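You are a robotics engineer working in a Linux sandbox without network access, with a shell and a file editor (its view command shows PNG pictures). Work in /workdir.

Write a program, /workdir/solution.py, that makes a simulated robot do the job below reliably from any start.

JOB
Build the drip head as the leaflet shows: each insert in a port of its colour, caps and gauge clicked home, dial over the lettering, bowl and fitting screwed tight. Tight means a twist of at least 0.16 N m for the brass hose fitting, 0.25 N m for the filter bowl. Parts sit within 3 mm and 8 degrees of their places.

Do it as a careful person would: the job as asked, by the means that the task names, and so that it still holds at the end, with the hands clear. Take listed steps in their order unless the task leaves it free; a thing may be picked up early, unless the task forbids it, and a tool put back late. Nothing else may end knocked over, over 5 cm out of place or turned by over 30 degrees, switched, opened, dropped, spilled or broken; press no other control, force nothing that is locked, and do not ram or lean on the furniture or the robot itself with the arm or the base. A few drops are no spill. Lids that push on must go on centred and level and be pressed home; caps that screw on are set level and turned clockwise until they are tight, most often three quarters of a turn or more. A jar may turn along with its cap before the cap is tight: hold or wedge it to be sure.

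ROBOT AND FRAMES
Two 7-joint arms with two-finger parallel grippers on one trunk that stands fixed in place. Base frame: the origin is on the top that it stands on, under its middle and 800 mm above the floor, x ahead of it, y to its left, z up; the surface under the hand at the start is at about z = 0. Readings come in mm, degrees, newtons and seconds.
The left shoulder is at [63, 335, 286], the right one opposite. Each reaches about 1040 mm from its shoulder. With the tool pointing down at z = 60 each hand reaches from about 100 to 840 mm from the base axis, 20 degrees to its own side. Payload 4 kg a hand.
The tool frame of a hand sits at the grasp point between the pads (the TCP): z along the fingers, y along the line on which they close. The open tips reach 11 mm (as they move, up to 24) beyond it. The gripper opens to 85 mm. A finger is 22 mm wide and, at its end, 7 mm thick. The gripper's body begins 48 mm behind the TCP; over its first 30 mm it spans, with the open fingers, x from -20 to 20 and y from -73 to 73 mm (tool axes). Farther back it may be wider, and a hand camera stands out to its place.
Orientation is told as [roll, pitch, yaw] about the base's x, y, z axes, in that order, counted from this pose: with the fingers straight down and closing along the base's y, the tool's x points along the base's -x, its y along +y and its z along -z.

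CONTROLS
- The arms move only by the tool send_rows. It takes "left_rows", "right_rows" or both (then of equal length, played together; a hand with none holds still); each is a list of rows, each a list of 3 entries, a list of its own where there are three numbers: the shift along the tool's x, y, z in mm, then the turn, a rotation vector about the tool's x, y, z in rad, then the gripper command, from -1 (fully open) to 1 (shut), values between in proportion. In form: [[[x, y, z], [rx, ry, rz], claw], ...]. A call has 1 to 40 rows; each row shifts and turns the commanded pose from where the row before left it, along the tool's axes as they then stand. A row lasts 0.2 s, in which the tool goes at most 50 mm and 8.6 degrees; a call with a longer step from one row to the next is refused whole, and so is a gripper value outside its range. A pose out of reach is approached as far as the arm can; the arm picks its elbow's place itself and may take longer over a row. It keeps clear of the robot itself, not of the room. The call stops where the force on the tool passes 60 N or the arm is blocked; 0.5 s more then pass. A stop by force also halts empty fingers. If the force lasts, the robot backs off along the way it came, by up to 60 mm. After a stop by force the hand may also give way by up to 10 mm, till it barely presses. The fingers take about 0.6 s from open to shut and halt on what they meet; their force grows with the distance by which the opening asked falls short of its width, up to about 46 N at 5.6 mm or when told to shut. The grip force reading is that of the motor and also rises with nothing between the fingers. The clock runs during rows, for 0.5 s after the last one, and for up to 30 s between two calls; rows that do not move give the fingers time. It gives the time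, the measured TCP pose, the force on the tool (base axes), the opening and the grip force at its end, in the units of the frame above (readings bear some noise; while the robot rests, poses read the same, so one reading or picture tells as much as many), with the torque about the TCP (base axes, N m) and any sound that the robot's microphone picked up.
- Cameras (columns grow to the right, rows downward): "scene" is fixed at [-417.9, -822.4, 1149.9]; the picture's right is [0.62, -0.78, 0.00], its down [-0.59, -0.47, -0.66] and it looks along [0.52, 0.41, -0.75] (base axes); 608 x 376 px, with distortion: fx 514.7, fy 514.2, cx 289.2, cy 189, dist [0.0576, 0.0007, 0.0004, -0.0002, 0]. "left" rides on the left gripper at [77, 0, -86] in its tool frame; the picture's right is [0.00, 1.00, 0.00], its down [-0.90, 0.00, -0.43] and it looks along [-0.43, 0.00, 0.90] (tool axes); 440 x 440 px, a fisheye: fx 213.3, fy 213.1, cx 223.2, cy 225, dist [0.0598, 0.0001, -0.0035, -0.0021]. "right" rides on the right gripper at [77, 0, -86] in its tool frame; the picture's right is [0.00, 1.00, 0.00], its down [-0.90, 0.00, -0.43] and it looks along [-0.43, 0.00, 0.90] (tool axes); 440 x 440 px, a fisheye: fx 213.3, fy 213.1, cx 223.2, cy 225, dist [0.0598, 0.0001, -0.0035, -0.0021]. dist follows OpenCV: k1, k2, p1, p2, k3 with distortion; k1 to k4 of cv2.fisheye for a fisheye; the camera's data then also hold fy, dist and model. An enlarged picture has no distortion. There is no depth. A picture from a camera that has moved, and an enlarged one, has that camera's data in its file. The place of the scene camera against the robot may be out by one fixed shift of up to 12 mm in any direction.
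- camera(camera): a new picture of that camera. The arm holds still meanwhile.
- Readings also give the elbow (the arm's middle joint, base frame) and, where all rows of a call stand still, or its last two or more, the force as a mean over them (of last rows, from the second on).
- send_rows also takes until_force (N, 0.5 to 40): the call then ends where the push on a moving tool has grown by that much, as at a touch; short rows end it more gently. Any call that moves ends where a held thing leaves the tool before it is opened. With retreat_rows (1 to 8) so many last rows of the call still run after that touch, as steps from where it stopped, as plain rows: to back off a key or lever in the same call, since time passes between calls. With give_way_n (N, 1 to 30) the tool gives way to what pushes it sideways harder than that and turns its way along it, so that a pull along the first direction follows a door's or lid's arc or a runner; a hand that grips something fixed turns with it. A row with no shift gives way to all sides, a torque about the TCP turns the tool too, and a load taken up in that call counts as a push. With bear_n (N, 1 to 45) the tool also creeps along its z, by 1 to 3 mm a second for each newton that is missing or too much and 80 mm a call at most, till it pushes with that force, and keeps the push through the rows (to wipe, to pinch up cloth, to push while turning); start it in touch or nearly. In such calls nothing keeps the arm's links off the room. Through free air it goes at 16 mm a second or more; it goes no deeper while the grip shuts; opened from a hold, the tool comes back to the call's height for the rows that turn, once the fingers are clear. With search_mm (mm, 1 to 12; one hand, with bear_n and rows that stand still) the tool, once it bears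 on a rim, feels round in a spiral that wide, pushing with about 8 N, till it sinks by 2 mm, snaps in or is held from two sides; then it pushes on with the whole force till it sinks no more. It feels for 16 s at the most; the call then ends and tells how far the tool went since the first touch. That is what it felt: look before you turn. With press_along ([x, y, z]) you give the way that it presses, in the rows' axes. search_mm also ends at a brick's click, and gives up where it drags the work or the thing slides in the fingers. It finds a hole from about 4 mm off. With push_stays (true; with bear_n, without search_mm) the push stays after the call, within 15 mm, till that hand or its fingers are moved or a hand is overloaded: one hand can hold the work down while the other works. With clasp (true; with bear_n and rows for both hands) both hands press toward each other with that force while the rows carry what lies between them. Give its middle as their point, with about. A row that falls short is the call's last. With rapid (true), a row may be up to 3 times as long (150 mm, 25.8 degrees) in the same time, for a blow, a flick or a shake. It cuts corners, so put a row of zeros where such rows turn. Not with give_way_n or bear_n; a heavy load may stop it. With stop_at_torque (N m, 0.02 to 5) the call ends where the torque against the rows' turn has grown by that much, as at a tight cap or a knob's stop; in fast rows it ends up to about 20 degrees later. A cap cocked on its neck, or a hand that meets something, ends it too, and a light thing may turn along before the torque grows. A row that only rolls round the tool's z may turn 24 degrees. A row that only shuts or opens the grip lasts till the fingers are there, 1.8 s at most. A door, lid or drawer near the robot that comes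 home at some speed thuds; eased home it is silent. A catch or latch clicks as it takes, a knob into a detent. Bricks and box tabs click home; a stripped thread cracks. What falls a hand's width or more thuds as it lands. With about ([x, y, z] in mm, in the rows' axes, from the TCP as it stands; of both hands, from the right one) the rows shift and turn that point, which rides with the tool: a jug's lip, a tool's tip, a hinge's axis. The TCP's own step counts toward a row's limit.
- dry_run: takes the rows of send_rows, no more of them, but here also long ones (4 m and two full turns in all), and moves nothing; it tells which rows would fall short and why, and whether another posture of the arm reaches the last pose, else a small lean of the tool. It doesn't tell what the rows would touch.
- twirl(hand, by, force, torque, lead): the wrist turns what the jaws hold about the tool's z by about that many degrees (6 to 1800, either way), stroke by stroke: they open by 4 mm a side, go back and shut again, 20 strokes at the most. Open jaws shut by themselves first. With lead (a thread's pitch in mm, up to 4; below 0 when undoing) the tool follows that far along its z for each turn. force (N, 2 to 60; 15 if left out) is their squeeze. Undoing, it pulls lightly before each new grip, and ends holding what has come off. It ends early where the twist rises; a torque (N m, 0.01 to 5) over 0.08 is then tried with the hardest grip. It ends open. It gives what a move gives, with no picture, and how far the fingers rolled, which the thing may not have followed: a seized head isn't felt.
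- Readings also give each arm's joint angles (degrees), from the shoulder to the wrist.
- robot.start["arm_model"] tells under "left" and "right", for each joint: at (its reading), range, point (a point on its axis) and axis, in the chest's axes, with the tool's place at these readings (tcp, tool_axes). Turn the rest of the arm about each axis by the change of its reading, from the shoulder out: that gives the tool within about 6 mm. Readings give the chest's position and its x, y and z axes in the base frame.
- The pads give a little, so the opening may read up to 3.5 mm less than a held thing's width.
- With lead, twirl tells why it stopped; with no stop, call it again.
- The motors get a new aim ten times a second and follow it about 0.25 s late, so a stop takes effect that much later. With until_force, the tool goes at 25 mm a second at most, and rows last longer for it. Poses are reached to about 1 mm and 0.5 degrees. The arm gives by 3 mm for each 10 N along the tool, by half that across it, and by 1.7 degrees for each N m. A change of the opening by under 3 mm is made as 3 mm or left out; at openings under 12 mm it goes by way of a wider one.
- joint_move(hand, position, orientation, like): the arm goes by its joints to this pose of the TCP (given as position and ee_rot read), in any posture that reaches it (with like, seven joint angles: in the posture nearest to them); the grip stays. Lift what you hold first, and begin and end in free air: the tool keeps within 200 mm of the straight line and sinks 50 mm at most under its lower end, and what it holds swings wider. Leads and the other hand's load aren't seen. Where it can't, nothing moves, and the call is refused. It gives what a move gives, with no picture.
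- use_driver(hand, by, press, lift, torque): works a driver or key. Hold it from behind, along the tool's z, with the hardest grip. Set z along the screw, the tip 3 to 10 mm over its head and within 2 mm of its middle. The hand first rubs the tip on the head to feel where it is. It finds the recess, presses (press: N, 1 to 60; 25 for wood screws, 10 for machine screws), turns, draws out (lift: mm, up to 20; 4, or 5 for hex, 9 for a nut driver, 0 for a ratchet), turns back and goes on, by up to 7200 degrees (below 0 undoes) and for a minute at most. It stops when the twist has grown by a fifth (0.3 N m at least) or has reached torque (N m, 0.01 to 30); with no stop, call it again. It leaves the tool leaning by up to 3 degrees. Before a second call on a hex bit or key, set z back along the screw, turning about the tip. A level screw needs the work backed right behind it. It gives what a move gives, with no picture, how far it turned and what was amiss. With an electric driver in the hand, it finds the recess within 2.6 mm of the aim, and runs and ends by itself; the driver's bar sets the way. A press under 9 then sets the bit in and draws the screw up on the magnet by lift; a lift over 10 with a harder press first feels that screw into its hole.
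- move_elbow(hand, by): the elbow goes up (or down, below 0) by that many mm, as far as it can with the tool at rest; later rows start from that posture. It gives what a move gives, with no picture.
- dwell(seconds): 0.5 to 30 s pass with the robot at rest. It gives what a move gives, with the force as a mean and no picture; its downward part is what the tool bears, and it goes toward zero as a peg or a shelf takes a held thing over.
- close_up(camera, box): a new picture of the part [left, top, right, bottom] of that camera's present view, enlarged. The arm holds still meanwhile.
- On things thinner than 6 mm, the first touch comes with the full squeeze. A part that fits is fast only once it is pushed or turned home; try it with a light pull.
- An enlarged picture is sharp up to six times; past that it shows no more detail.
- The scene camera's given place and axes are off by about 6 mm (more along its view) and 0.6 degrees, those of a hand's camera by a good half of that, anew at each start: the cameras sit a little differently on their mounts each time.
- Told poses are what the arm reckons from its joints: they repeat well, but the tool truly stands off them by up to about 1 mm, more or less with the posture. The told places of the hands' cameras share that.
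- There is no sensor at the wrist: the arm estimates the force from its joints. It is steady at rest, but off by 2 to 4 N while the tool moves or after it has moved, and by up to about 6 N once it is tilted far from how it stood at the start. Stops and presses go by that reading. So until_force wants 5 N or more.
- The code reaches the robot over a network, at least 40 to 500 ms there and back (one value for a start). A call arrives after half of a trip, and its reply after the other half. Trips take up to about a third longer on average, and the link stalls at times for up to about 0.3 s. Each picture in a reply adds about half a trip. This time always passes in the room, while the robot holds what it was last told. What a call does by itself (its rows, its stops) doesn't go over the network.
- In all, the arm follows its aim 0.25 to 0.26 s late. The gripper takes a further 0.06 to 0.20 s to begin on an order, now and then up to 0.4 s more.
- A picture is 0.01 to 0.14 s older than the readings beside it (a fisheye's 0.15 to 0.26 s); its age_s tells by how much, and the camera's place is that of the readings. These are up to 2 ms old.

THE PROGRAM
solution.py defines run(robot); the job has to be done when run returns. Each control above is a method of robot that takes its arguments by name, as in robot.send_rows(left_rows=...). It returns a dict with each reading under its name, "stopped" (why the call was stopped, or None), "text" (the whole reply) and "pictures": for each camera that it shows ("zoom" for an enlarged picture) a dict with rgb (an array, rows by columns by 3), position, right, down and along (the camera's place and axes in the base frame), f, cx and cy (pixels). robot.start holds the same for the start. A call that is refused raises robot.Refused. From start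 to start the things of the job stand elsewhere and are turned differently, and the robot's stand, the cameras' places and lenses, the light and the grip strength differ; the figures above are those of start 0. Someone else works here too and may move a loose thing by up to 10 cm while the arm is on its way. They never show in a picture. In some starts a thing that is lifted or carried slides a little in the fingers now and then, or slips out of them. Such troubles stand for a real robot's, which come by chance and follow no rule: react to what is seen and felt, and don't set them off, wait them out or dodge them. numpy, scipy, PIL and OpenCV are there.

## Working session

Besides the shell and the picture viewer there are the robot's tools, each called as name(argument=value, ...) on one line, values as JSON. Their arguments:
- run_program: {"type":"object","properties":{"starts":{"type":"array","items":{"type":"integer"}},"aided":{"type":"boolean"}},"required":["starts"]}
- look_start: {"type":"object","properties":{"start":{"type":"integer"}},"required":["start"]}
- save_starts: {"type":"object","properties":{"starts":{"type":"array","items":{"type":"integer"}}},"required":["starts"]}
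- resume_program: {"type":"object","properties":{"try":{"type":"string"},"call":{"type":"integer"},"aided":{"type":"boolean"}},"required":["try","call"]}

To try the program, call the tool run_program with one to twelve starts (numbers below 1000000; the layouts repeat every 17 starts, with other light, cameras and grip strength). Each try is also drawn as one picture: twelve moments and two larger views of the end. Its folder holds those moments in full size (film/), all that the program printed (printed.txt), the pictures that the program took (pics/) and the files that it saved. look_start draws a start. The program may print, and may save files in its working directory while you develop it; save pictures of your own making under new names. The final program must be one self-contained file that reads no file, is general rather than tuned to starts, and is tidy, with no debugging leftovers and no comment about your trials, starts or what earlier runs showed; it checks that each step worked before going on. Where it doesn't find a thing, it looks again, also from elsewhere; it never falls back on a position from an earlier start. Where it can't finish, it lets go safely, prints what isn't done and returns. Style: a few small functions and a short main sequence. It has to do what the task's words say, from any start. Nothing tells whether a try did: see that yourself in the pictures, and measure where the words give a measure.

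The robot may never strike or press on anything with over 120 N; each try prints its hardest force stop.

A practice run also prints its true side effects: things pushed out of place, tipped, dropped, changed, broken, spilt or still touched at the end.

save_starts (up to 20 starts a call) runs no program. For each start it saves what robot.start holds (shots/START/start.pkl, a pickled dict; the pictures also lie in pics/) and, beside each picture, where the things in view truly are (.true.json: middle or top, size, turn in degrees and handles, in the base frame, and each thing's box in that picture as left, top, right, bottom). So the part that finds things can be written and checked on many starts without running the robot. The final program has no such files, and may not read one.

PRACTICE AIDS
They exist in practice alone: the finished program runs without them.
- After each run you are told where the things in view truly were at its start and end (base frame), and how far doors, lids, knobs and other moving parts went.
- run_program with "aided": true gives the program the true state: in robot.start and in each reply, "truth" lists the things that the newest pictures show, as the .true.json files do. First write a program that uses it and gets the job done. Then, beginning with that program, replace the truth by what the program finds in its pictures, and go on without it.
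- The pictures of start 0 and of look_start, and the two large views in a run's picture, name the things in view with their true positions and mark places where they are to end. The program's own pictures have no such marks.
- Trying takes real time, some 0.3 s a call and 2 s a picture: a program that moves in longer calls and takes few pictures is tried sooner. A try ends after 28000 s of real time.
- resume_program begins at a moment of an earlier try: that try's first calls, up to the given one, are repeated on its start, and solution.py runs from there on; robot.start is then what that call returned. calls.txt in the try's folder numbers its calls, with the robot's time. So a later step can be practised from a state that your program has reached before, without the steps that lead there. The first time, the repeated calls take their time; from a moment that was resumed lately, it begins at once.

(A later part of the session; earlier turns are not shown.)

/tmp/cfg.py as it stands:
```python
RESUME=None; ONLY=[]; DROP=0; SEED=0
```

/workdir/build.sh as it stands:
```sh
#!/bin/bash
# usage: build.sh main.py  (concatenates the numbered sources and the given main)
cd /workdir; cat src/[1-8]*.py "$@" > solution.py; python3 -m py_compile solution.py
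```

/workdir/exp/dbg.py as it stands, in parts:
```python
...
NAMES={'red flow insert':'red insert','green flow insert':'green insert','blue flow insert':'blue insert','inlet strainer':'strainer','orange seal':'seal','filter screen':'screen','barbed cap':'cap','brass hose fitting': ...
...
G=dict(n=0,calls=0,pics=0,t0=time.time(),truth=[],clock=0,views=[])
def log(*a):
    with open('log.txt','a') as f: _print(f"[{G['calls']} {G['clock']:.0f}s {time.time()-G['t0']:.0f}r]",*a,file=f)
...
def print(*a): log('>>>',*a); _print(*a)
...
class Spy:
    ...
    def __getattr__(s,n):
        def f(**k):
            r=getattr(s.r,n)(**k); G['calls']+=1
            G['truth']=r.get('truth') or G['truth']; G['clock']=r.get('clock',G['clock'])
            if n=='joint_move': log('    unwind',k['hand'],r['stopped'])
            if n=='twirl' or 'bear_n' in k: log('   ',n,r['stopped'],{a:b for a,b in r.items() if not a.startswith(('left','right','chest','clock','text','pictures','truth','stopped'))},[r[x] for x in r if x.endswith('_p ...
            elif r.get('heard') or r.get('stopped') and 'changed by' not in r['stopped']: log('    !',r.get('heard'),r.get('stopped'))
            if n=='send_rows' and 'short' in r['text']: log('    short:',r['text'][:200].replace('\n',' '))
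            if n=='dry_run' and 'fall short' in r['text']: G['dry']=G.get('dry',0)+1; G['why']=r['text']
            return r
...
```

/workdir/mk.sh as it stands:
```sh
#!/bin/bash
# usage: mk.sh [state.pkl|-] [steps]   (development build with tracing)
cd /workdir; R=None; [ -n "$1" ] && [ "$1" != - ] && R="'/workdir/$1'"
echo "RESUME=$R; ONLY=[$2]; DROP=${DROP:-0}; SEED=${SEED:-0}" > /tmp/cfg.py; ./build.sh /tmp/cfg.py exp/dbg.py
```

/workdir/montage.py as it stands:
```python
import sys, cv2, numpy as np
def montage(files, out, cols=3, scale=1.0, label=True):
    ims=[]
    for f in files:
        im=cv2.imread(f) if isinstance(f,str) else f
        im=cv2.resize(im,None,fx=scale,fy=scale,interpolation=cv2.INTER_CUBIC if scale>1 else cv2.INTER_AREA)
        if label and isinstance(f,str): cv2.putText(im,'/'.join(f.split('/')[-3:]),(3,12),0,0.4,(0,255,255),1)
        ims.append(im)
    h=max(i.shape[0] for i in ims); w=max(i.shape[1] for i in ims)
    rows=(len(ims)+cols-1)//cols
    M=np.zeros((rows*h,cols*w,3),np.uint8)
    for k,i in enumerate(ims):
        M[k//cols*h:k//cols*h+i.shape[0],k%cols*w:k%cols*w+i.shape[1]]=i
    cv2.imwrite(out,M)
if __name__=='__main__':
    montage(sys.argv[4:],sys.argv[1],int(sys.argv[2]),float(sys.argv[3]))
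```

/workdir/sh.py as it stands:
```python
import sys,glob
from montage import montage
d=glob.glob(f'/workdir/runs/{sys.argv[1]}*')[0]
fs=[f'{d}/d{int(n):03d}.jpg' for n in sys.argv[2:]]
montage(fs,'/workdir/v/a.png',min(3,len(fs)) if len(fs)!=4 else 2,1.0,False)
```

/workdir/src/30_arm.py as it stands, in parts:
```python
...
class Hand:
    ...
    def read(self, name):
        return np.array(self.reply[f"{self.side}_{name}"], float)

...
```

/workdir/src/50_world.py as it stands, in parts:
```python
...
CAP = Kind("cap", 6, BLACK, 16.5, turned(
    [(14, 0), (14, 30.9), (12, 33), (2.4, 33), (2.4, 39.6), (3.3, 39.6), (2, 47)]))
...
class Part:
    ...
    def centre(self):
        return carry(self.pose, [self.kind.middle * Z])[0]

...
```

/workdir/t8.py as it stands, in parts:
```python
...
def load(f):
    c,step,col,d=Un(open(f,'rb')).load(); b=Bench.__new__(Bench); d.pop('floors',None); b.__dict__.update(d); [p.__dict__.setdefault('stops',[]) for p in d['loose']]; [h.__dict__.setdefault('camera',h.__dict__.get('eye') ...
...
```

```bash
cd /workdir && cat src/40_sight.py src/55_find.py
```

```text
# ---------------------------------------------------------------- seeing

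GREY, BLACK = "grey", "black"


def sample(image, pixels):
    """The values of a picture at the pixels, in any number."""
    count = pixels.size // 2
    rows = np.resize(np.float32(pixels), (count // 256 + 1, 256, 2))
    values = cv2.remap(image, rows, None, cv2.INTER_LINEAR, borderMode=cv2.BORDER_REPLICATE)
    return np.float32(values).reshape(rows.size // 2, -1)[:count].reshape(*pixels.shape[:-1], -1)


class View:
    """An enlarged picture of a hand's camera."""

    def __init__(self, picture, hand):
        self.hand, self.told = hand, camera_pose(picture)
        self.focal, self.centre = picture["f"], np.array([picture["cx"], picture["cy"]])
        self.size = np.array(picture["rgb"].shape[1::-1])
        self.soft = cv2.GaussianBlur(np.uint8(picture["rgb"]), (0, 0), 1.5)
        window = int(45 * self.scale(self.target(20)))
        self.light = ndimage.maximum_filter(self.soft.max(-1), window).clip(1)
        self.tone = np.sqrt(np.float32(picture["rgb"]) + 4)
        self.fingers = placed(hand.pose, finger_solids(hand.read("opening")))

    @property
    def camera(self):
        return self.told @ self.hand.mount

    @property
    def eye(self):
        return self.camera[:3, 3]

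    def rays(self, vectors):
        lens = np.array([[self.focal, 0, self.centre[0]], [0, self.focal, self.centre[1]], Z])
        return vectors @ (self.camera[:3, :3] @ lens.T)

    def pixels(self, points):
        rays = self.rays(points - self.eye)
        return rays[..., :2] / np.maximum(rays[..., 2:], 1)

    def shows(self, points, margin=0):
        pixels = self.pixels(points)
        return ((pixels > margin) & (pixels < self.size - 1 - margin)).all(-1)

    def target(self, height):
        """The point at that height in the middle of the picture."""
        ray = self.camera[:3, :3] @ [*((self.size / 2 - self.centre) / self.focal), 1]
        return self.eye + ray * (height - self.camera[2, 3]) / ray[2]

    def scale(self, point):
        """Pixels to the millimetre at that point."""
        return self.focal / max((point - self.eye) @ self.camera[:3, 2], 1)

    @functools.lru_cache(32)
    def field(self, blur):
        """The direction of the edges as a doubled angle; its length is 1 on a clear edge."""
        tone = cv2.GaussianBlur(self.tone, (0, 0), blur)
        dx = cv2.Sobel(tone, -1, 1, 0, ksize=1, scale=blur / 2)
        dy = cv2.Sobel(tone, -1, 0, 1, ksize=1, scale=blur / 2)
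        xx, xy, yy = (np.einsum("ijk,ijk->ij", a, b) for a, b in ((dx, dx), (dx, dy), (dy, dy)))
        energy = np.maximum(xx + yy, 0.35 * cv2.GaussianBlur(xx + yy, (0, 0), 1.5 * blur)) + 0.01
        return np.dstack([(xx - yy) / energy, 2 * xy / energy])

    def tint(self, points, colour):
        """How like a colour the picture is at the points, from 0 to 1."""
        pixels = self.pixels(points)
        rgb = sample(self.soft, pixels)
        saturation = np.ptp(rgb, axis=-1) / (rgb.max(-1) + 12)
        if colour in (GREY, BLACK):
            dark = np.clip((0.9 - rgb.max(-1) / sample(self.light, pixels)[..., 0]) / 0.2, 0, 1)
            return np.clip((0.3 - saturation) / 0.12, 0, 1) * (dark if colour == BLACK else 1)
        hue = cv2.cvtColor(rgb.reshape(1, -1, 3), cv2.COLOR_RGB2HSV)[0, :, 0]
        off = np.abs((hue.reshape(saturation.shape) - colour[0] + 180) % 360 - 180)
        return np.clip((26 - off) / 12, 0, 1) * np.clip(2 * saturation / colour[1] - 1, 0, 1)

    def stripes(self, arcs):
        """How finely striped the picture is along some arcs that run side by side."""
        tone = sample(self.tone, self.pixels(arcs)).mean((0, 2))
        return np.abs(tone - ndimage.median_filter(tone, 9)).mean()

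    def trace(self, shape, T, spacing, screens=None):
        """A shape's outline in this view: points in space and their normals in the picture."""
        inverse = inv(T)
        points, tangents = shape.outline(carry(inverse, [self.eye])[0], spacing)
        points, tangents = carry(T, points), tangents @ T[:3, :3].T
        if screens is not None:
            seen = self.shows(points, 3) & ~hidden(points, self.eye, self.fingers + screens)
            points, tangents = points[seen], tangents[seen]
        along = unit(self.pixels(points + 0.1 * tangents) - self.pixels(points))
        return points, along[:, ::-1] * (1, -1)

    def agreement(self, points, normals, blur, shifts=np.zeros((1, 3))):
        """How well edges in the picture follow an outline under each of the shifts."""
        if len(points) < 10:
            return np.zeros(len(shifts))
        nx, ny = normals.T
        doubled = np.stack([nx * nx - ny * ny, 2 * nx * ny], -1)
        doubled = np.float32(doubled - doubled.mean(0)).ravel()
        u, v, w = (np.float32(self.rays(points - self.eye)).T[:, None]
                   + np.float32(self.rays(shifts)).T[..., None])
        field = self.field(max(1, round(2 * blur * self.scale(points[0])) / 2))
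        found = cv2.remap(field, u / w, v / w, cv2.INTER_LINEAR)
        return found.reshape(len(shifts), -1) @ doubled / max(doubled @ doubled, 0.7 * len(points))

    def edges(self, pixels, normals, reach):
        """How far along its normal each pixel is from the likeliest edge, and how sure that is."""
        steps = np.arange(-reach - 1.5, reach + 1.6, 0.5)
        tone = sample(cv2.GaussianBlur(self.tone, (0, 0), 1.0),
                      pixels[:, None] + steps[:, None] * normals[:, None])
        slope = norm(tone[:, 2:] - tone[:, :-2], axis=-1)
        before, here, after, steps = slope[:, :-2], slope[:, 1:-1], slope[:, 2:], steps[2:-2]
        peaks = here * (here >= np.maximum(before, after))
        best = np.arange(len(pixels)), (np.sqrt(peaks) * np.exp(-(steps / reach) ** 2)).argmax(1)
        bend = np.maximum(2 * here[best] - before[best] - after[best], 1e-6)
        offsets = steps[best[1]] + 0.25 * np.clip((after[best] - before[best]) / bend, -1, 1)
        return offsets, np.clip((peaks[best] - 0.05) / 0.2, 0, 1)


def nudge(frame, change):
    """A small shift and turn, told in the axes of `frame`."""
    return frame @ pose(change[:3]) @ turn(change[3:]) @ inv(frame)


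def refine(shape, T, views, frame, spread, screens=(), reaches=(3, 2, 1.2, 0.8, 0.6)):
    """Fits a pose to the edges; `spread` is how far it may shift and turn in `frame`."""
    change, prior = np.zeros(6), 1 / np.square(spread)
    for reach in reaches:
        now = nudge(frame, change)
        slopes, gaps, weights = [np.zeros((0, 6))], [[]], [[]]
        for view in views:
            points, normals = view.trace(shape, now @ T, 1.5, list(screens))
            if len(points) > 5:
                pixels, scale = view.pixels(points), view.scale(points[0])
                offsets, sure = view.edges(pixels, normals, max(reach * scale, 2))
                steps = np.array([nudge(frame, change + 0.01 * e) for e in np.eye(6)])
                moved = view.pixels(carry(steps @ inv(now), points)) - pixels
                slopes.append((moved * normals).sum(-1).T / 0.01 / scale)
                gaps.append(offsets / scale)
                weights.append(sure * min(scale / 3, 1) ** 2)
        slopes, gaps, weights = map(np.concatenate, (slopes, gaps, weights))
        step = np.zeros(6)
        for _ in range(6):
            trust = 4 * weights / (1 + ((gaps - slopes @ step) / (0.35 * reach)) ** 2)
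            step = np.linalg.solve(slopes.T * trust @ slopes + np.diag(prior),
                                   slopes.T @ (trust * gaps) - prior * change)
        change += step
    return nudge(frame, change) @ T


def match(shape, T, view, screens=()):
    """How well a view bears out a pose: near 1 at best, near 0 if there is nothing."""
    return view.agreement(*view.trace(shape, T, 1.5, list(screens)), 0.4)[0]


def sweep(shape, T, shifts, view, blur, screens=None):
    """The agreement of a view with a pose under each of many small shifts."""
    return view.agreement(*view.trace(shape, T, 2.5 * blur, screens), blur, shifts)


def shifted(shape, tries, views, shifts, screens=(), blur=0.8):
    """The best of some poses, each under all of the shifts."""
    scores = np.array([sum(sweep(shape, T, shifts, view, blur, list(screens)) for view in views)
                       for T in tries])
    which, where = np.unravel_index(scores.argmax(), scores.shape)
    return pose(shifts[where]) @ tries[which]


# ---------------------------------------------------------------- finding things

def scan(shape, rests, spots, views, screens, blur):
    """For each spot, the best agreement of the views with any of the rests there, and which."""
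    sums, counts = np.zeros((len(rests), len(spots))), np.zeros(len(spots))
    cells = spots[:, :2] // 110 @ (1, 100)
    for cell in np.unique(cells):
        inside = np.flatnonzero(cells == cell)
        middle = spots[inside].mean(0)
        for view in views:
            seen = inside[view.shows(spots[inside] + 25 * Z, 10)]
            seen = seen[~hidden(spots[seen] + 25 * Z, view.eye, screens, range(0, 300, 20))]
            if len(seen):
                counts[seen] += 1
                shifts = spots[seen] - middle
                sums[:, seen] += [sweep(shape, pose(middle) @ T, shifts, view, blur) for T in rests]
    return sums.max(0) / (counts + 0.3), sums.argmax(0)


def peaks(spots, scores, count, apart):
    """The indices of the best spots that lie apart from one another."""
    scores, found = scores.copy(), []
    while len(found) < count and scores.max(initial=0) > 0:
        found.append(scores.argmax())
        scores[norm(spots[:, :2] - spots[found[-1], :2], axis=1) < apart] = 0
    return found


def find_manifold(views):
    """The pose under which all nine round features of the manifold lie on round edges."""
    xs, ys = np.arange(100, 500, 2.5), np.arange(-850, 600, 2.5)
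    spots = lattice(xs, ys, [0])
    scores = scan(Shape(turned(*PORT)), [np.eye(4)], spots, views, [], 1.4)[0]
    guesses = np.array([pose(spots[i]) @ turn(Z, heading) @ pose(-port) for port in PORTS
                        for i in peaks(spots, scores, 4, 25) for heading in range(360)])
    cells = (carry(guesses, [*PORTS, SOCKET, BOSS, INLET]) - spots[0])[..., :2] / 2.5
    means = ndimage.map_coordinates(scores.reshape(len(xs), -1), cells.T, order=1).mean(0)
    return guesses[means.argmax()] if means.max() > 0.4 else None


def find_sprayer(views, place):
    """The solids of the spray bottle near a place, found by its green body and orange nozzle."""
    green, orange, oval = (127, 0.25), (35, 0.3), circle(1, 0, 0.4)[0]
    marks = [(oval * (22, 38, 0) + 65 * Z, green, 2), (oval * (30, 48, 0) + 65 * Z, green, -1),
             (lattice((-6, 0, 6), (-56, -46), [218]), orange, 1),
             (lattice((-6, 6), (-62, -40), [218]), orange, -0.5)]
    best = pose(place)
    for shifts, headings in ((patch(140, 7), range(0, 360, 15)), (patch(8, 1), range(-14, 15, 2))):
        guesses = np.array([best @ pose(shift) for shift in shifts])
        guesses = np.concatenate([guesses @ turn(Z, heading) for heading in headings])
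        scores = sum(weight * view.tint(carry(guesses, points), colour).mean(1)
                     for view in views for points, colour, weight in marks)
        best = guesses[np.argmax(scores)]
    return placed(best, SPRAYER) if np.max(scores) > 0.5 * len(views) else []


def sightings(views, manifold, reach, slack):
    """For each view that shows the manifold: points on it, and the pixels at which they appear."""
    for view in views:
        frame = pose(view.target(58))
        tries = pivoted(manifold, frame, Z, (-slack / 3, 0, slack / 3))
        fit = shifted(MANIFOLD, tries, [view], patch(reach, 1))
        fit = refine(MANIFOLD, fit, [view], frame, slack * np.array([1, 1, 1, 0.2, 0.2, 0.4]))
        if match(MANIFOLD, fit, view) > 0.35:
            points = view.trace(MANIFOLD, fit, 15, [])[0]
            yield view, carry(inv(fit), points), view.pixels(points), view.scale(frame[:3, 3])


def fit_mount(hand, views, manifold):
    """Corrects a camera's mount so that its views agree about the manifold's pose; gives that.

    All points of a view share the error of the arm's pose, so that each view counts only once.
    """
    def adopt(guess):
        hand.mount = nudge(np.eye(4), guess[:6])
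        return manifold @ pose((*guess[6:8], 0)) @ turn(Z, guess[8])

    def misses(guess):
        T = adopt(guess)
        gaps = [(view.pixels(carry(T, points)) - pixels).ravel() / scale / 0.4
                for view, points, pixels, scale in seen]
        gaps = [gap / np.sqrt(len(gap) / 2 * np.hypot(1, gap / 2)) for gap in gaps]
        return np.concatenate(gaps + [guess[:6] / (4, 4, 8, 0.3, 0.3, 0.2)])

    guess = np.zeros(9)
    for reach, slack in ((12, 4), (2, 1), (0, 0.5)):
        seen = list(sightings(views, adopt(guess), reach, slack))
        if len(seen) < 4:
            raise Trouble(f"the {hand.side} camera does not make out the manifold")
        guess = optimize.least_squares(misses, guess).x
    return adopt(guess)


def port_colours(manifold, views):
    """The colour of each port; there are two of each."""
    names = 2 * list(HUES)
    tints = np.zeros((len(PORTS), len(names)))
    for view in views:
        for row, port in zip(tints, PORTS):
            ring = carry(manifold, port + circle(16.5, DECK, 5)[0])
            if view.shows(ring).all():
                row += [view.tint(ring, INSERTS[name].colour).mean() for name in names]
    return [names[k] for k in optimize.linear_sum_assignment(-tints)[1]]


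def likeness(kind, T, views, screens):
    """How well the views bear out a part at that pose, in outline and colour."""
    scores, weights = [0], [0.1]
    for view in views:
        points, normals = view.trace(kind.shape, T, 1.5, screens)
        if len(points) > 20:
            outline = view.agreement(points, normals, 0.4, patch(0.5, 0.5)).max()
            colour = view.tint(carry(T, kind.marks), kind.colour).mean()
            scores.append(outline * min(1, 0.2 + 1.3 * colour))
            weights.append(len(points) / len(view.trace(kind.shape, T, 1.5)[0]))
    return np.average(scores, weights=weights)


def dial_forward(T, views):
    """The gauge's pose, turned round if the ticks of its dial show on the other side."""
    evidence = 0
    for view in views:
        facing = T[:3, 0] @ unit(view.eye - Part(GAUGE, T).centre)
        face = T @ pose(GAUGE.middle * Z) @ turn(Y, np.copysign(90, facing))
        rings = carry(face, [circle(r, 10, r / 30)[0] for r in (14, 15, 16, 17)])
        if abs(facing) > 0.2 and view.shows(rings).all():
            evidence += facing * np.clip(np.log(view.stripes(rings) / 0.062 + 0.01), -1, 1)
    return T @ turn(Z, 180 * (evidence > 0.03))


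def scored(kind, T, views, screens):
    score = likeness(kind, T, views, screens)
    return Part(kind, dial_forward(T, views) if kind is GAUGE else T, score)


def fit_resting(kind, T, views, screens, reach):
    """A part near that pose, fitted as one that rests on something level."""
    part = Part(kind, T)
    turns = [0] if part.stands and kind is not GAUGE else range(-12, 13, 4)
    tries = pivoted(T, pose(part.centre), Z, turns)
    T = shifted(kind.shape, tries, views, patch(reach, 1), screens)
    lean = 0.02 if part.stands else 1.0
    T = refine(kind.shape, T, views, pose(Part(kind, T).centre), (3, 3, 0.2, lean, lean, 5),
               screens, (2, 1.2, 0.8, 0.6))
    return scored(kind, T, views, screens)


def fit_leaning(part, views, screens):
    """A part, fitted anew as one that is propped up by an edge or by other things."""
    kind, frame = part.kind, pose(part.centre) @ turn(Z, compass(part.pose[:3, 2]))
    rolls = (-16, 0, 16) if kind is GAUGE else [0]
    tilts = patch(42, 12) if kind is SEAL else lattice(rolls, range(-30, 31, 10), (-14, 0, 14))
    tries = [nudge(frame, (0, 0, 0, *tilt)) @ part.pose for tilt in tilts]
    shifts = np.concatenate([patch(7.5, 1.5) + z * Z for z in range(-8, 17, 2)])
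    T = shifted(kind.shape, tries, views, shifts, screens, 1.0)
    T = refine(kind.shape, T, views, pose(Part(kind, T).centre), (5, 5, 5, 8, 8, 8),
               screens, (4, 3, 3, 2, 1.2, 0.8))
    return scored(kind, T, views, screens)


def sense(kind, T, view):
    """How well a stem's colour or the bowl's ribs bear out the way in which a lying part points."""
    if kind in STEMS:
        low, high, colour = STEMS[kind]
        return 0.2 * view.tint(carry(T, np.linspace(low * Z, high * Z, 6)), colour).mean()
    a = np.radians(compass(carry(inv(T), [view.eye])[0])) + np.linspace(-1, 1, 110)
    arc = kind.radius * np.stack([np.cos(a), np.sin(a), 0 * a], -1)
    bands = np.array([[carry(T, arc + z * Z) for z in range(low, low + 8)] for low in (54, 12)])
    ribs, smooth = map(view.stripes, bands)
    return 0.2 * (ribs - smooth) / (ribs + smooth + 0.01) * view.shows(bands).all()


def fit_pointing(part, views, screens, reach, margin):
    """A lying part, taken to point another way where that fits better by the margin."""
    def support(T):
        return np.mean([sense(kind, T, view) for view in views])

    kind, middle = part.kind, part.pose @ pose(part.kind.middle * Z)
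    if part.stands or len(kind.ends) == 2 or part.score < 0.2:
        return part
    tries = pivoted(part.pose, middle, X, [180])
    if kind is GAUGE:
        tries = [T for T in pivoted(part.pose, middle, X, range(20, 341, 10)) if T[2, 2] < 0.45]
    other = fit_resting(kind, max(tries, key=support), views, screens, reach)
    better = other.score + support(other.pose) > part.score + support(part.pose) + margin
    return other if better else part


def fit_loose(kind, T, views, screens, reach, margin):
    """A loose part near that pose, whichever way it points or leans."""
    seen = fit_pointing(fit_resting(kind, T, views, screens, reach), views, screens, reach, margin)
    doubtful = 0.15 < seen.score < (0.75 if kind is SEAL else 0 if seen.stands else 0.6)
    if doubtful and np.ptp([view.told for view in views], axis=0).max() > 50:
        leaning = fit_leaning(seen, views, screens)
        if leaning.score > seen.score + 0.08 and (kind is SEAL or not leaning.stands):
            return fit_pointing(leaning, views, screens, reach, margin)
    return seen


def fit_held(kind, T, view, screens):
    """A part near that pose, fitted as one that may have slid or tipped between the pads."""
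    tool, play = view.hand.pose, round(kind.radius / 4)
    shifts = lattice(range(-play, play + 1), [0], range(-3 - play, 15)) @ tool[:3, :3].T
    slid = shifted(kind.shape, pivoted(T, tool, Y, (0, -8, 8)), [view], shifts, screens)
    fits = [refine(kind.shape, start, [view], tool, (0.3, 0.2, 2, 0.3, 1, 0.3), screens)
            for start in (T, slid)]
    scores = [likeness(kind, fit, [view], screens) for fit in fits]
    best = int(scores[1] > scores[0] + 0.08)
    return Part(kind, fits[best], scores[best])


def tinted(kind, spots, views):
    """How far each spot shows the kind's colour, on average over the views."""
    marks = kind.marks if kind is SEAL else lattice([0], [0], (8, 16, 24))
    sums, counts = np.zeros(len(spots)), np.full(len(spots), 0.01)
    for view in views:
        seen = view.shows(spots + 15 * Z)
        if seen.any():
            sums[seen] += view.tint(spots[seen, None] + marks, kind.colour).mean(1)
            counts[seen] += 1
    return sums / counts


def candidates(kind, rests, spots, views, screens):
    """The likeliest places of a kind of part among the spots, each fitted to the views."""
    tint = tinted(kind, spots, views) if kind.colour != GREY else np.ones(len(spots))
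    spots, tint = spots[tint > 0.2], tint[tint > 0.2]
    scores, which = scan(kind.shape, rests, spots, views, screens, kind.step / 2)
    for i in peaks(spots, scores * np.minimum(0.2 + tint, 1), 2 * kind.count + 5, kind.radius + 4):
        near = [view for view in views if view.shows(spots[i] + 25 * Z)]
        sights = np.concatenate([np.linspace(spots[i], view.eye, 12) for view in near])
        T = pose(spots[i]) @ rests[which[i]]
        yield fit_loose(kind, T, near, nearby(screens, sights, 70), 5, 0)
```

```bash
cd /workdir && grep -an "" runs/045_start38/log.txt | grep -a -n "^\S*\[\(4[89]\|5[0-9]\)[0-9] " | cut -d: -f3- | sed -E 's/ [0-9]+s [0-9]+r\]/]/; s/  +/ /g' | cut -c1-200 | head -50
```

```text
[480] held 0.60 slid [-0.7 0.5 0.6] rot [-0.3 -1.3 0. ] op 13.9 err [ 0. -0.3 0.1] tilt 0 #53
[480] refit True [82. 82.] by [ 0.6 -0. ] at [ 323.8 -256.7] yaw 0.74 #54
[483] feel False went 16.7/17 side [ 0. -0.2 0. ] F [ 1.8 -0.2 0. ]
[486] seated True 1 [72.] err [ 0.8 0.3 -0. ] tilt 0 #55
[486] DONE 10 green insert
[488] red insert [ 278.4 -411. 27. ] seat right cost 2.0 (#0, dry 0) t10dy135 > t10dy-119 w14 r7
[489] inspect True n1 0.77 moved 0.9 err [ 1.2 -0.4 -0. ] tilt 0 #56
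[493] feel False went 44.4/45 side [-0.2 0.7 0.1] F [ 0.1 -1.1 -1.8]
[494] grip 28>8 read 13.9 force 29.4
[498] held 0.70 slid [-0.8 0.5 0.2] rot [-0.3 -1.3 0. ] op 13.9 err [ 0.4 -0.3 -0.3] tilt 1 #57
[498] refit True [81. 81.] by [ 0.2 -0.2] at [ 323.4 -206.9] yaw 0.55 #58
[502] feel False went 16.9/17 side [ 0.1 -0.2 0. ] F [ 3.1 -1.2 1.8]
[505] seated True 1 [72.] err [ 0.4 0. -0. ] tilt 0 #59
[505] DONE 11 red insert
[508] elbow right swivel 31 sunk 36 wrist z 404 -> 10 sunk 4 tool moved 0.3 None
[508] cap [143.2 87.7 14. ] lay right cost 11.3 (#0, dry 0) t11uy42 > t10uy-30 w28 r7
[509] inspect True n1 0.69 moved 1.1 err [ 0.8 0.1 -0.1] tilt 90 #60
[511] feel False went 46.2/45 side [-0.2 0.4 -0. ] F [1.2 0.2 0.5]
[512] grip 42>22 read 27.5 force 25.2
[516] held 0.70 slid [-0.2 0.1 0.6] rot [-0. -0.2 -0. ] op 27.5 err [ 0.7 -0.1 0.1] tilt 90 #61
[520] feel True went 8.3/16 side [-0.1 0.1 0. ] F [0. 0.7 0.6]
[524] cap [218. 80.9 27. ] lay right cost 16.1 (#0, dry 0) t10dy-30 > t10dy-75 w28 r7
[525] inspect True n1 0.70 moved 2.5 err [ 1.3 -0.6 -0.1] tilt 90 #62
[528] feel False went 44.4/45 side [-0.4 0.3 -0.1] F [ 2.1 -0.5 0.1]
[529] grip 42>22 read 27.3 force 24.9
[533] held 0.65 slid [0.2 0.3 1.2] rot [-0.2 -0.2 -0. ] op 27.3 err [ 0.2 -0.7 -1.7] tilt 90 #63
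[537] feel True went 9.1/16 side [ 0.3 -0.2 0. ] F [1.1 1. 0.4]
[541] cap [288.3 66. 27. ] stand right cost 17.8 (#0, dry 0) t30dy-75 > t60uy180 w28 r7
[548] elbow right swivel -33 sunk 39 wrist z 480 -> -13 sunk 7 tool moved 0.7 None
[549] inspect False n3 0.69 moved 1.3 err [-0.2 -0.2 -0.2] tilt 90 #64 #65
[551] cap [287.6 67. 26.8] stand right cost 17.8 (#0, dry 0) t30dy-75 > t60uy180 w28 r7
[552] inspect True n4 0.70 moved 0.2 err [-0.2 -0.2 -0.4] tilt 90 #66
[555] feel False went 44.7/45 side [-0.1 -0.1 0.1] F [ 0.5 -0.6 0.3]
[556] grip 42>22 read 27.3 force 25.0
[557] outlet [353.9 140.9 71.7] [ 0. 30.]
[557] outlet [355.7 134.1 71.7] [ 0. -30.]
[560] elbow right swivel 31 sunk 43 wrist z 213 -> 18 sunk 14 tool moved 0.1 None
[561] held 0.64 slid [-0.3 0.4 -0.7] rot [-0.2 -0.1 0. ] op 27.3 err [ 0.7 -0.1 0.4] tilt 0 #67
[565] feel True went 8.3/16 side [0.4 0.1 0. ] F [-0.6 1.4 -1.6]
[568] elbow right swivel 26 sunk 30 wrist z 218 -> 8 sunk 2 tool moved 0.2 None
[574] elbow left swivel -33 sunk 41 wrist z 416 -> -7 sunk 3 tool moved 0.9 None
[574] cap [ 107.9 -129.8 16.5] seat left cost 2.1 (#0, dry 0) t10uy-15 > t10uy91 w28 r7
[575] inspect True n1 0.66 moved 1.8 err [-0.8 -0.4 -0.5] tilt 0 #68
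[579] feel False went 46.0/45 side [-0.2 0.1 0. ] F [ 0.4 -0.3 1.8]
[580] grip 42>22 read 28.1 force 32.3
[584] held 0.61 slid [-0.2 0.4 0. ] rot [-0.1 -0.1 0. ] op 28.1 err [-0.2 -0.2 -0.1] tilt 1 #69
[584] refit False [-0. 6.] by [0. 0.] at [ 274.4 -307.4] yaw 0.55 #70
[584] >>> Trying again: the cap's seat is not where it was.
[589] feel True went 29.9/70 side [ 0.4 -0.2 0. ] F [1.8 0.5 1.2]
[595] elbow left swivel 42 sunk 41 wrist z 610 -> 15 sunk 5 tool moved 0.2 None
```

```bash
cd /workdir && grep -a "^\[\(8[4-9]\|9[0-4]\)[0-9] " runs/045_start38/log.txt | sed -E 's/ [0-9]+s [0-9]+r\]/]/; s/  +/ /g' | cut -c1-220 | head -50; sed -n '884,888p' runs/045_start38/calls.txt | cut -c1-300
```

```text
[842] ! snap None
[843] press rightt0y-71 84.4:0 83.3:13 82.2:24 [-0.1 -2.4 24.2] err [-0.1 0.3 -0.5] tilt 0
[843] DONE 14 cap
[846] cap [ 106.4 -131. 16.5] seat right cost 2.2 (#0, dry 1) t20dy-150 > t20dy139 w28 r7
[847] inspect True n1 0.75 moved 1.2 err [ 0.5 -0.5 -0.6] tilt 0 #107
[851] feel False went 45.0/45 side [-0.4 -1.4 0.4] F [0.6 0.2 0.4]
[852] grip 42>22 read 27.5 force 24.5
[856] held 0.69 slid [-0.2 0.3 0.1] rot [ 0.1 -0.4 -0.1] op 27.5 err [ 0.3 -0.7 -0.5] tilt 0 #108
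[856] refit True [75. 75.] by [-0.7 -0.2] at [ 341.6 -305.4] yaw 3.62 #109
[858] feel True went 31.0/36 side [ 0.2 -0.2 0. ] F [2.5 1.1 0.3]
[861] seated True 1 [66.] err [-0.4 -0.5 -0.5] tilt 0 #110
[864] refit True [72. 72.] by [0.2 0.3] at [ 341.8 -305.2] yaw 3.89 #111
[864] over cap right t0y139 dry 0
[870] ! snap None
[871] press rightt0y139 83.9:2 83.4:16 82.2:24 [-3. -0.5 24.4] err [-0.2 0.8 -0.5] tilt 0
[871] DONE 15 cap
[873] cap [ 389.5 -328.6 26.9] lay right cost 13.4 (#0, dry 0) t0y95 > t0y-105 w28 r7
[874] inspect True n1 0.70 moved 3.3 err [-0. -0.3 -0. ] tilt 90 #112
[878] feel False went 45.9/45 side [0.1 0. 0. ] F [ 1. -0.1 0.7]
[879] grip 42>22 read 27.3 force 28.1
[884] held 0.66 slid [-0.2 0.9 -0.1] rot [-0.3 -0.4 -0.5] op 27.3 err [ 1. 0.2 -0. ] tilt 90 #113
[886] ! None stopped in row 2 (right hand): the force on the tool passed its limit at 71 N (the readings are from after the stop); the commanded pose is now the measured one
[886] >>> Trying again: the right arm was stopped: stopped in row 2 (right hand): the force on the tool passed its limit at 71 N (the readings are from after the stop); the commanded pose is now the measured one.
[891] feel True went 33.4/70 side [0.7 0.3 0. ] F [0.8 0.4 3.3]
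[898] elbow left swivel -36 sunk 30 wrist z 609 -> -15 sunk 5 tool moved 0.4 None
[905] elbow left swivel -43 sunk 42 wrist z 609 -> -15 sunk 6 tool moved 0.2 None
[909] refit True [75. 72. 74. 73. 75. 72. 74. 73.] by [-0. -0.3] at [ 306.8 -160. ] yaw 3.56 #114
[924] refit True [82. 85. 83. 80. 82. 85. 83. 80.] by [1. 0.4] at [ 338.8 -255.4] yaw 3.71 #115
[924] seated False 4 [6. 8.] err [49.8 3.6 0.5] tilt 0 #116
[936] found cap [ 394.1 -329. 27. ] _ 0.47 err [ 0.5 -0.1 -0. ] tilt 90
[936] noway 0 0 right hand would fall short: row 10, 11, 12, 13, 14 (row 10: joint 6, 7 at its end (1 is at the shoulder); short by 1.0 mm and 7.0 degrees; another posture of the arm reaches the last pose)
[936] >>> Trying again: neither hand gets at the cap.
[944] elbow left swivel -39 sunk 36 wrist z 610 -> -15 sunk 6 tool moved 0.3 None
884 2161.5 s close_up
885 2163.3 s send_rows
886 2164.5 s send_rows
887 2165.6 s send_rows
888 2167.1 s send_rows
```

```bash
cd /workdir && python3 sh.py 045_start38 112 113 67 61; ls runs/045_start38 | grep -v "^d[0-9]" | head -40; grep -a "^\[\(9[4-9][0-9]\|10[0-9][0-9]\) " runs/045_start38/log.txt | grep -av elbow | sed -E 's/ [0-9]+s [0-9]+r\]/]/; s/  +/ /g' | cut -c1-160 | head -40
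```

```text
calls.txt
elbow.txt
film
film.png
log.txt
pics
printed.txt
sides.txt
solution.py
state00.pkl
state01.pkl
state02.pkl
state03.pkl
state04.pkl
state05.pkl
state06.pkl
state07.pkl
state08.pkl
state09.pkl
state10.pkl
state11.pkl
state12.pkl
state13.pkl
state14.pkl
state15.pkl
state16.pkl
state17.pkl
state18.pkl
[952] refit True [76. 73. 73. 74. 76. 73. 72. 74.] by [-0.7 -0.1] at [ 306.8 -159.8] yaw 3.56 #121
[967] refit True [84. 85. 81. 82. 84. 85. 81. 82.] by [1. 0.2] at [ 338.9 -255.3] yaw 3.72 #122
[967] seated False 4 [6. 6.] err [49.9 3.6 0.6] tilt 0 #123
[980] found cap [ 376.7 -417. 26. ] _ 0.47 err [ 0.2 0.1 -1. ] tilt 90
[982] cap [ 376.7 -417. 26. ] lay right cost 10.7 (#0, dry 0) t0y-60 > t0y-120 w28 r7
[983] inspect True n1 0.77 moved 0.7 err [ 0.2 -0.6 -1. ] tilt 90 #128
[985] feel False went 46.1/45 side [ 0. 0.4 -0. ] F [ 1.8 -0.4 0. ]
[986] grip 42>22 read 26.7 force 23.9
[990] held 0.64 slid [0. 0.7 0.2] rot [-0.3 -0. 0.1] op 26.7 err [ 0.7 -0.7 -1. ] tilt 89 #129
[994] feel True went 9.0/16 side [-0.3 -0.3 0. ] F [ 2.5 -0.3 1.1]
[998] cap [ 349.1 -414.3 27. ] stand right cost 13.2 (#0, dry 0) t30dy-120 > t60uy120 w28 r7
[1005] inspect False n3 0.74 moved 2.7 err [ 0.9 -0.2 0. ] tilt 90 #130 #131
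[1007] cap [ 351.5 -414.3 27. ] stand right cost 13.2 (#0, dry 0) t30dy-119 > t60uy120 w28 r7
[1008] inspect True n4 0.75 moved 0.1 err [ 1. -0.2 0.1] tilt 90 #132
[1011] feel False went 45.6/45 side [-0.4 -0.1 0.2] F [ 0.8 1.1 -0.7]
[1012] grip 42>22 read 27.5 force 32.7
[1017] held 0.58 slid [ 0.3 0.2 -1.1] rot [-0. 0.9 0.2] op 27.5 err [ 0.5 -1.2 1.5] tilt 1 #133
[1020] feel True went 5.4/16 side [-0.3 0.5 0. ] F [ 0.7 -2.5 2.1]
[1027] cap [ 218. -323.9 29.5] seat left cost 2.5 (#0, dry 0) t10uy45 > t10uy49 w28 r7
[1028] inspect True n1 0.62 moved 1.0 err [-0.8 -0.3 -0.5] tilt 0 #134
[1032] feel False went 46.1/45 side [-0.2 -0.2 0.1] F [ 1.7 -1. 1.5]
[1033] grip 42>22 read 27.5 force 32.3
[1037] held 0.52 slid [0.2 0.2 0.8] rot [0. 0.2 0. ] op 27.5 err [-0.9 -0.7 -1. ] tilt 0 #135
[1037] refit True [72. 72.] by [-1.2 -0.6] at [ 337.7 -255.9] yaw 3.56 #136
[1039] feel True went 31.9/36 side [ 0.3 -0.5 0. ] F [ 1.1 -1.1 3.6]
[1042] seated True 1 [64.] err [-1.3 0. -0.4] tilt 0 #137
[1045] refit True [78. 78.] by [0.2 0.3] at [ 337.9 -255.7] yaw 3.55 #138
[1045] over cap left t0y49 dry 0
[1053] ! snap None
[1054] press leftt0y48 83.9:1 83.6:5 83.4:12 83.3:19 82.0:25 [-2.5 5.5 24.7] err [-1.1 0.3 -0.4] tilt 0
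[1054] DONE 16 cap
[1059] cap [ 394.1 -329. 27. ] lay right cost 15.0 (#0, dry 0) t10uy-85 > t10uy75 w28 r3.5
[1060] inspect True n1 0.58 moved 0.6 err [ 0.5 -0.7 0. ] tilt 90 #139
[1064] feel False went 46.0/45 side [-0.3 -0.1 -0. ] F [ 3. -0.3 0.5]
[1065] grip 35>22 read 26.7 force 24.5
[1070] held 0.57 slid [ 0. -0.4 1.1] rot [ 0.2 0.1 -0.3] op 26.7 err [ 0.6 0.3 -0.3] tilt 89 #140
[1074] feel True went 8.8/16 side [0.4 0.4 0. ] F [ 0.8 -0.8 0.6]
[1076] outlet [ 355.5 -490.2 87.9] [ 30. -120.]
[1080] cap [ 359.1 -413.6 27. ] seat right cost 6.5 (#0, dry 0) t52uy-112 > t40dy-101 w28 r7
[1081] inspect False n1 0.55 moved 4.2 err [ 1.6 -0.8 0. ] tilt 90 #141
```

View /workdir/v/a.png

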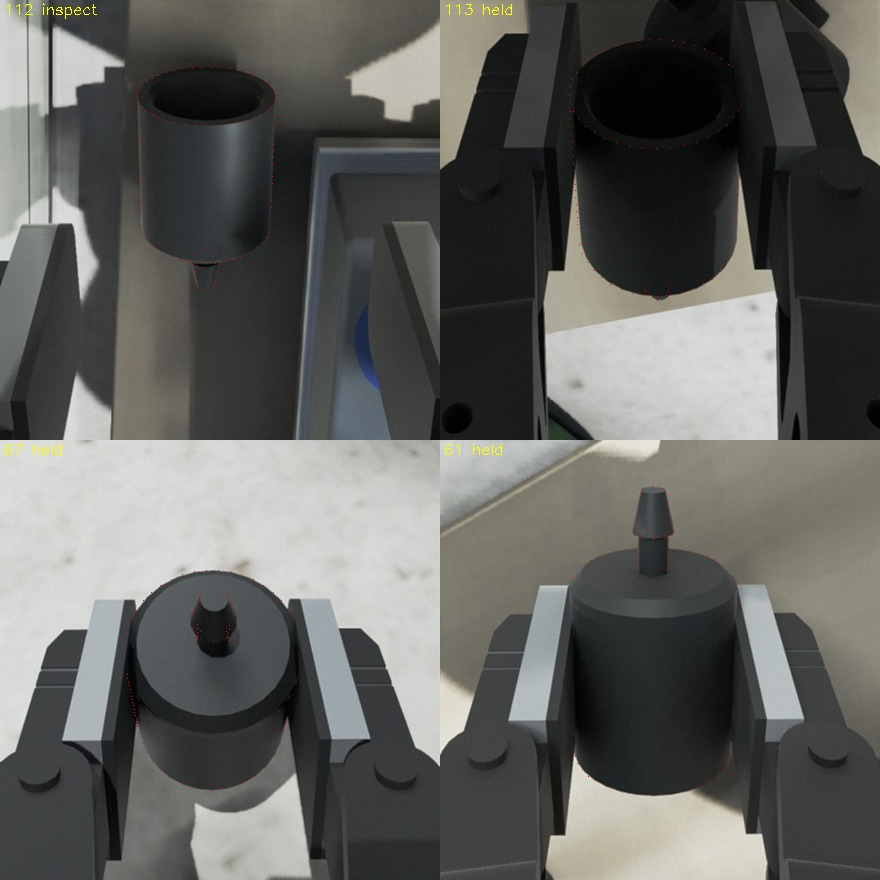

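```bash
cd /workdir && cat t8.py | head -40; cat > t46.py <<'E'
from t8 import *
for k in (0,11,15):
    b=load(f'runs/045_start38/state{k:02d}.pkl')
    print(k,[(p.kind.name,p.centre.round(),round(p.score,2)) for p in b.loose if p.kind is CAP])
E
python3 t46.py; grep -a "found cap\|MISSING" runs/045_start38/log.txt | cut -c1-160; grep -an "^\[\(59[0-9]\|6[0-9][0-9]\|7[0-9][0-9]\) " runs/045_start38/log.txt | grep -av "elbow\|feel\|grip\|held\|outlet" | sed -E 's/ [0-9]+s [0-9]+r\]/]/; s/  +/ /g' | cut -c1-160 | head -40
```

```text
import sys,time,pickle
from offl import *
g=lib(); globals().update(g)
class Un(pickle.Unpickler):
    def persistent_load(s,p): return [k for k in KINDS if k.name==p[1]][0] if p[0]=='k' else None if p[0]=='r' else globals()[p[1]]
def load(f):
    c,step,col,d=Un(open(f,'rb')).load(); b=Bench.__new__(Bench); d.pop('floors',None); b.__dict__.update(d); [p.__dict__.setdefault('stops',[]) for p in d['loose']]; [h.__dict__.setdefault('camera',h.__dict__.get('eye')) for h in b.hands]; return b
def tl(T): return f"t{angle(T[:3,2],-Z):.0f}{'u' if T[2,0]>0.05 else 'd' if T[2,0]<-0.05 else ''}y{tilt_and_yaw(T)[1]:.0f}"
def show(b,p,seat,n=1):
    t=time.time(); ms=plan(b,p,seat)
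    print(p.kind.name,p.centre.round(),'|' if p.stands else '_',len(ms),f'{time.time()-t:.1f}s',[f"{m.purpose} {m.hand.side} {m.cost:.1f} hold{m.hold.cost:.1f} {tl(p.pose@m.hold.tool)}>{tl(m.goals[0]@m.hold.tool)} {m.goals[0][:2,3].round()}" for m in ms[:n]])
if __name__=='__main__':
    b=load('runs/029_start9/state01.pkl'); b.scenery=TRUNK+b.scenery[len(TRUNK):]
    p=[p for p in b.loose if p.kind is STRAINER][0]
    show(b,p,Seat(STRAINER,INLET))
    p.pose=pose((53,20,0))@STRAINER.lying(110); show(b,p,Seat(STRAINER,INLET),2)
    for p in b.loose:
        if p.kind in (CAP,*INSERTS.values()): show(b,p,Seat(p.kind,PORTS[1]))
0 [('cap', array([143.,  88.,  14.]), np.float64(0.71)), ('cap', array([ 360., -535.,   14.]), np.float64(0.7)), ('cap', array([ 306., -451.,   27.]), np.float64(0.69)), ('cap', array([ 145., -545.,   14.]), np.float64(0.69)), ('cap', array([ 108., -400.,   14.]), np.float64(0.63)), ('cap', array([ 390., -329.,   27.]), np.float64(0.59))]
11 [('cap', array([143.,  88.,  14.]), np.float64(0.71)), ('cap', array([ 360., -535.,   14.]), np.float64(0.7)), ('cap', array([ 306., -451.,   27.]), np.float64(0.69)), ('cap', array([ 145., -545.,   14.]), np.float64(0.69)), ('cap', array([ 108., -400.,   14.]), np.float64(0.63)), ('cap', array([ 390., -329.,   27.]), np.float64(0.59))]
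15 [('cap', array([ 390., -329.,   27.]), np.float64(0.59)), ('cap', array([ 379., -294.,   15.]), np.float64(0.45))]
[122 257s 355r]   found cap [143.2  87.7  14. ] _ 0.71 err [-0.   0.1  0.1] tilt 90
[122 257s 355r]   found cap [ 360.2 -534.7   13.9] _ 0.70 err [ 0.1  1.1 -0. ] tilt 90
[122 257s 355r]   found cap [ 305.8 -451.1   27. ] _ 0.69 err [ 0.8  1.4 -0.1] tilt 90
[122 257s 355r]   found cap [ 145.4 -545.2   14. ] _ 0.69 err [ 0.8 -0.2 -0. ] tilt 90
[122 257s 355r]   found cap [ 108.2 -399.9   14. ] _ 0.63 err [ 1.2 -0.3 -0. ] tilt 90
[122 257s 355r]   found cap [ 389.5 -328.6   26.9] _ 0.59 err [ 0.9  1.3 -0. ] tilt 90
[636 1564s 2229r]   found cap [ 106.4 -131.    16.5] | 0.56 err [-0.6  0.  -0.5] tilt 0
[712 1787s 2473r]   found cap [ 379.2 -294.2   14.8] _ 0.45 err [-12.1  21.3  -9.7] tilt 90
[936 2310s 3087r]   found cap [ 394.1 -329.    27. ] _ 0.47 err [ 0.5 -0.1 -0. ] tilt 90
[980 2451s 3226r]   found cap [ 376.7 -417.    26. ] _ 0.47 err [ 0.2  0.1 -1. ] tilt 90
217:[605] refit True [ 6. 8. 8. 13. 71. 68. 71. 69.] by [9. 0.1] at [ 307. -159.5] yaw 3.61 #71
218:[620] refit True [86. 85. 80. 85. 86. 85. 80. 85.] by [ 0.7 -0.1] at [ 292.1 -308.5] yaw 3.69 #72
219:[620] seated False 4 [8. 9.] err [-100. 13.5 46.5] tilt 90 #73
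222:[636] found cap [ 106.4 -131. 16.5] | 0.56 err [-0.6 0. -0.5] tilt 0
223:[641] cap [ 360.2 -534.7 13.9] lay right cost 15.0 (#0, dry 0) t10dy-84 > t10dy30 w47.0 r7
224:[642] inspect True n1 0.66 moved 1.1 err [ 0.4 0.1 -0.1] tilt 90 #78
231:[660] cap [ 378.7 -414.4 27. ] stand left cost 15.1 (#0, dry 0) t30uy120 > t60dy-60 w28 r7
232:[661] inspect True n1 0.64 moved 3.8 err [-0.8 -0.2 0. ] tilt 90 #80
236:[666] >>> Trying again: the left arm cannot bring the cap where it has to go.
238:[685] refit True [73. 71. 76. 72. 73. 71. 76. 73.] by [-0.8 0. ] at [ 306.8 -159.7] yaw 3.48 #81
239:[700] refit True [87. 85. 81. 83. 87. 85. 81. 83.] by [1.3 0.1] at [ 292. -308.3] yaw 3.69 #82
240:[700] seated False 4 [8. 9.] err [-100. 13.6 46.5] tilt 90 #83
241:[712] found cap [ 379.2 -294.2 14.8] _ 0.45 err [-12.1 21.3 -9.7] tilt 90
242:[716] cap [ 305.8 -451.1 27. ] stand right cost 10.5 (#0, dry 2) t31dy176 > t60uy-105 w28 r7
243:[723] inspect False n3 0.67 moved 3.5 err [ 0. 0.1 -0. ] tilt 90 #88 #89
244:[728] cap [ 306.1 -454.4 27. ] stand right cost 10.4 (#0, dry 3) t30dy176 > t60uy-105 w28 r7
245:[729] inspect True n4 0.69 moved 0.1 err [ 0. 0.1 -0. ] tilt 90 #90
253:[753] cap [ 218. -323.7 29.5] seat left cost 2.4 (#1, dry 0) t10dy-150 > t10dy-101 w28 r7
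254:[754] inspect True n1 0.74 moved 0.1 err [-0.9 0.3 -0.6] tilt 0 #92
258:[761] refit True [82. 81.] by [-1.1 -0.4] at [ 290.9 -308.7] yaw 3.59 #94
260:[768] seated True 1 [72.] err [-0.1 0.3 -0.5] tilt 0 #95
261:[771] refit True [84. 84.] by [ 0.1 -0. ] at [ 291. -308.7] yaw 3.52 #96
262:[771] over cap left t0y-101 dry 0
263:[777] ! snap None
264:[778] press leftt0y-101 84.0:0 83.2:5 83.1:11 83.0:18 82.0:23 [-0.4 5.9 23. ] err [-1. 0.2 -0.5] tilt 0
265:[778] DONE 12 cap
267:[782] unwind left None
269:[785] cap [ 145.4 -545.2 14. ] seat right cost 5.3 (#0, dry 0) t52uy-93 > t40dy-131 w28 r7
270:[786] inspect True n1 0.70 moved 1.0 err [ 0.1 -0.6 -0.1] tilt 90 #97
```

```bash
cd /workdir && cat > /tmp/p.py <<'E'
s=open('exp/dbg.py').read()
s=s.replace("""            G['truth']=r.get('truth') or G['truth']; G['clock']""","""            for t in r.get('truth') or []:
                if t['name'] not in NAMES:
                    was=G.setdefault('was',{}).setdefault(t['name'],t); key='centre' if 'centre' in t else 'top'
                    if key in t and np.linalg.norm(np.subtract(t[key],was[key]))>2: log('    MOVED',t['name'],np.subtract(t[key],was[key]),n,[r[x] for x in r if x.endswith(('_position','_elbow','ee_rot'))]); G['was'][t['name']]=t
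            G['truth']=r.get('truth') or G['truth']; G['clock']""")
open('exp/dbg.py','w').write(s)
E
python3 /tmp/p.py; python3 - <<'E'
import json,glob
f=glob.glob('/workdir/shots/38/**/*scene*.true.json',recursive=True)[0]
for t in json.load(open(f)) if isinstance(json.load(open(f)),list) else json.load(open(f))['things']: print({k:v for k,v in t.items() if k in('name','centre','top','turn')})
E
./mk.sh runs/045_start38/state11.pkl 12; sed -n 1,3p runs/045_start38/calls.txt
```

```text
{'name': 'red flow insert', 'centre': [278.0, -411.0, 27.0]}
{'name': 'green flow insert', 'centre': [397.0, -422.0, 27.0]}
{'name': 'blue flow insert', 'centre': [350.0, -575.0, 14.0]}
{'name': 'blue flow insert', 'centre': [200.0, -463.0, 27.0]}
{'name': 'red flow insert', 'centre': [193.0, -562.0, 14.0]}
{'name': 'green flow insert', 'centre': [312.0, -405.0, 27.0]}
{'name': 'inlet strainer', 'centre': [137.0, 24.0, 14.0]}
{'name': 'orange seal', 'centre': [298.0, 145.0, 24.0]}
{'name': 'filter screen', 'centre': [211.0, 56.0, 38.0]}
{'name': 'barbed cap', 'centre': [138.0, 83.0, 14.0]}
{'name': 'barbed cap', 'centre': [388.0, -323.0, 27.0]}
{'name': 'barbed cap', 'centre': [145.0, -552.0, 14.0]}
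{'name': 'barbed cap', 'centre': [312.0, -453.0, 27.0]}
{'name': 'barbed cap', 'centre': [367.0, -535.0, 14.0]}
{'name': 'barbed cap', 'centre': [114.0, -400.0, 14.0]}
{'name': 'brass hose fitting', 'centre': [192.0, 292.0, 17.0]}
1 1.1 s send_rows
2 2.7 s send_rows
3 3.1 s dry_run
```

```bash
cd /workdir && cat > /tmp/p.py <<'E'
import re
s=open('exp/dbg.py').read()
a=s.index("            for t in r.get('truth') or []:\n                if t['name'] not in NAMES"); b=s.index("            G['truth']=r.get('truth') or")
s=s[:a]+"""            for t in r.get('truth') or []:
                if t['name'] in ('filter bowl','brass hose fitting') or t['name'].endswith('insert') and t['centre'][2]>55:
                    was=G.setdefault('was',{}); key=min([q for q in was if q[0]==t['name'] and np.linalg.norm(np.subtract(q[1],t['centre']))<24],key=lambda q:np.linalg.norm(np.subtract(q[1],t['centre'])),default=None)
                    far=all(np.linalg.norm(np.subtract(r[x],t['centre']))>45 for x in r if x.endswith('_position'))
                    if key and far and np.linalg.norm(np.subtract(key[1],t['centre']))>2.5: log('    MOVED',t['name'],np.subtract(t['centre'],key[1]),n,[r[x] for x in r if x.endswith(('_position','_elbow','ee_rot'))]); del was[key]; key=None
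                    if not key and far: was[t['name'],tuple(t['centre'])]=1
"""+s[b:]
open('exp/dbg.py','w').write(s)
E
python3 /tmp/p.py; ./mk.sh runs/045_start38/state11.pkl 12
```

```text
(no output)
```

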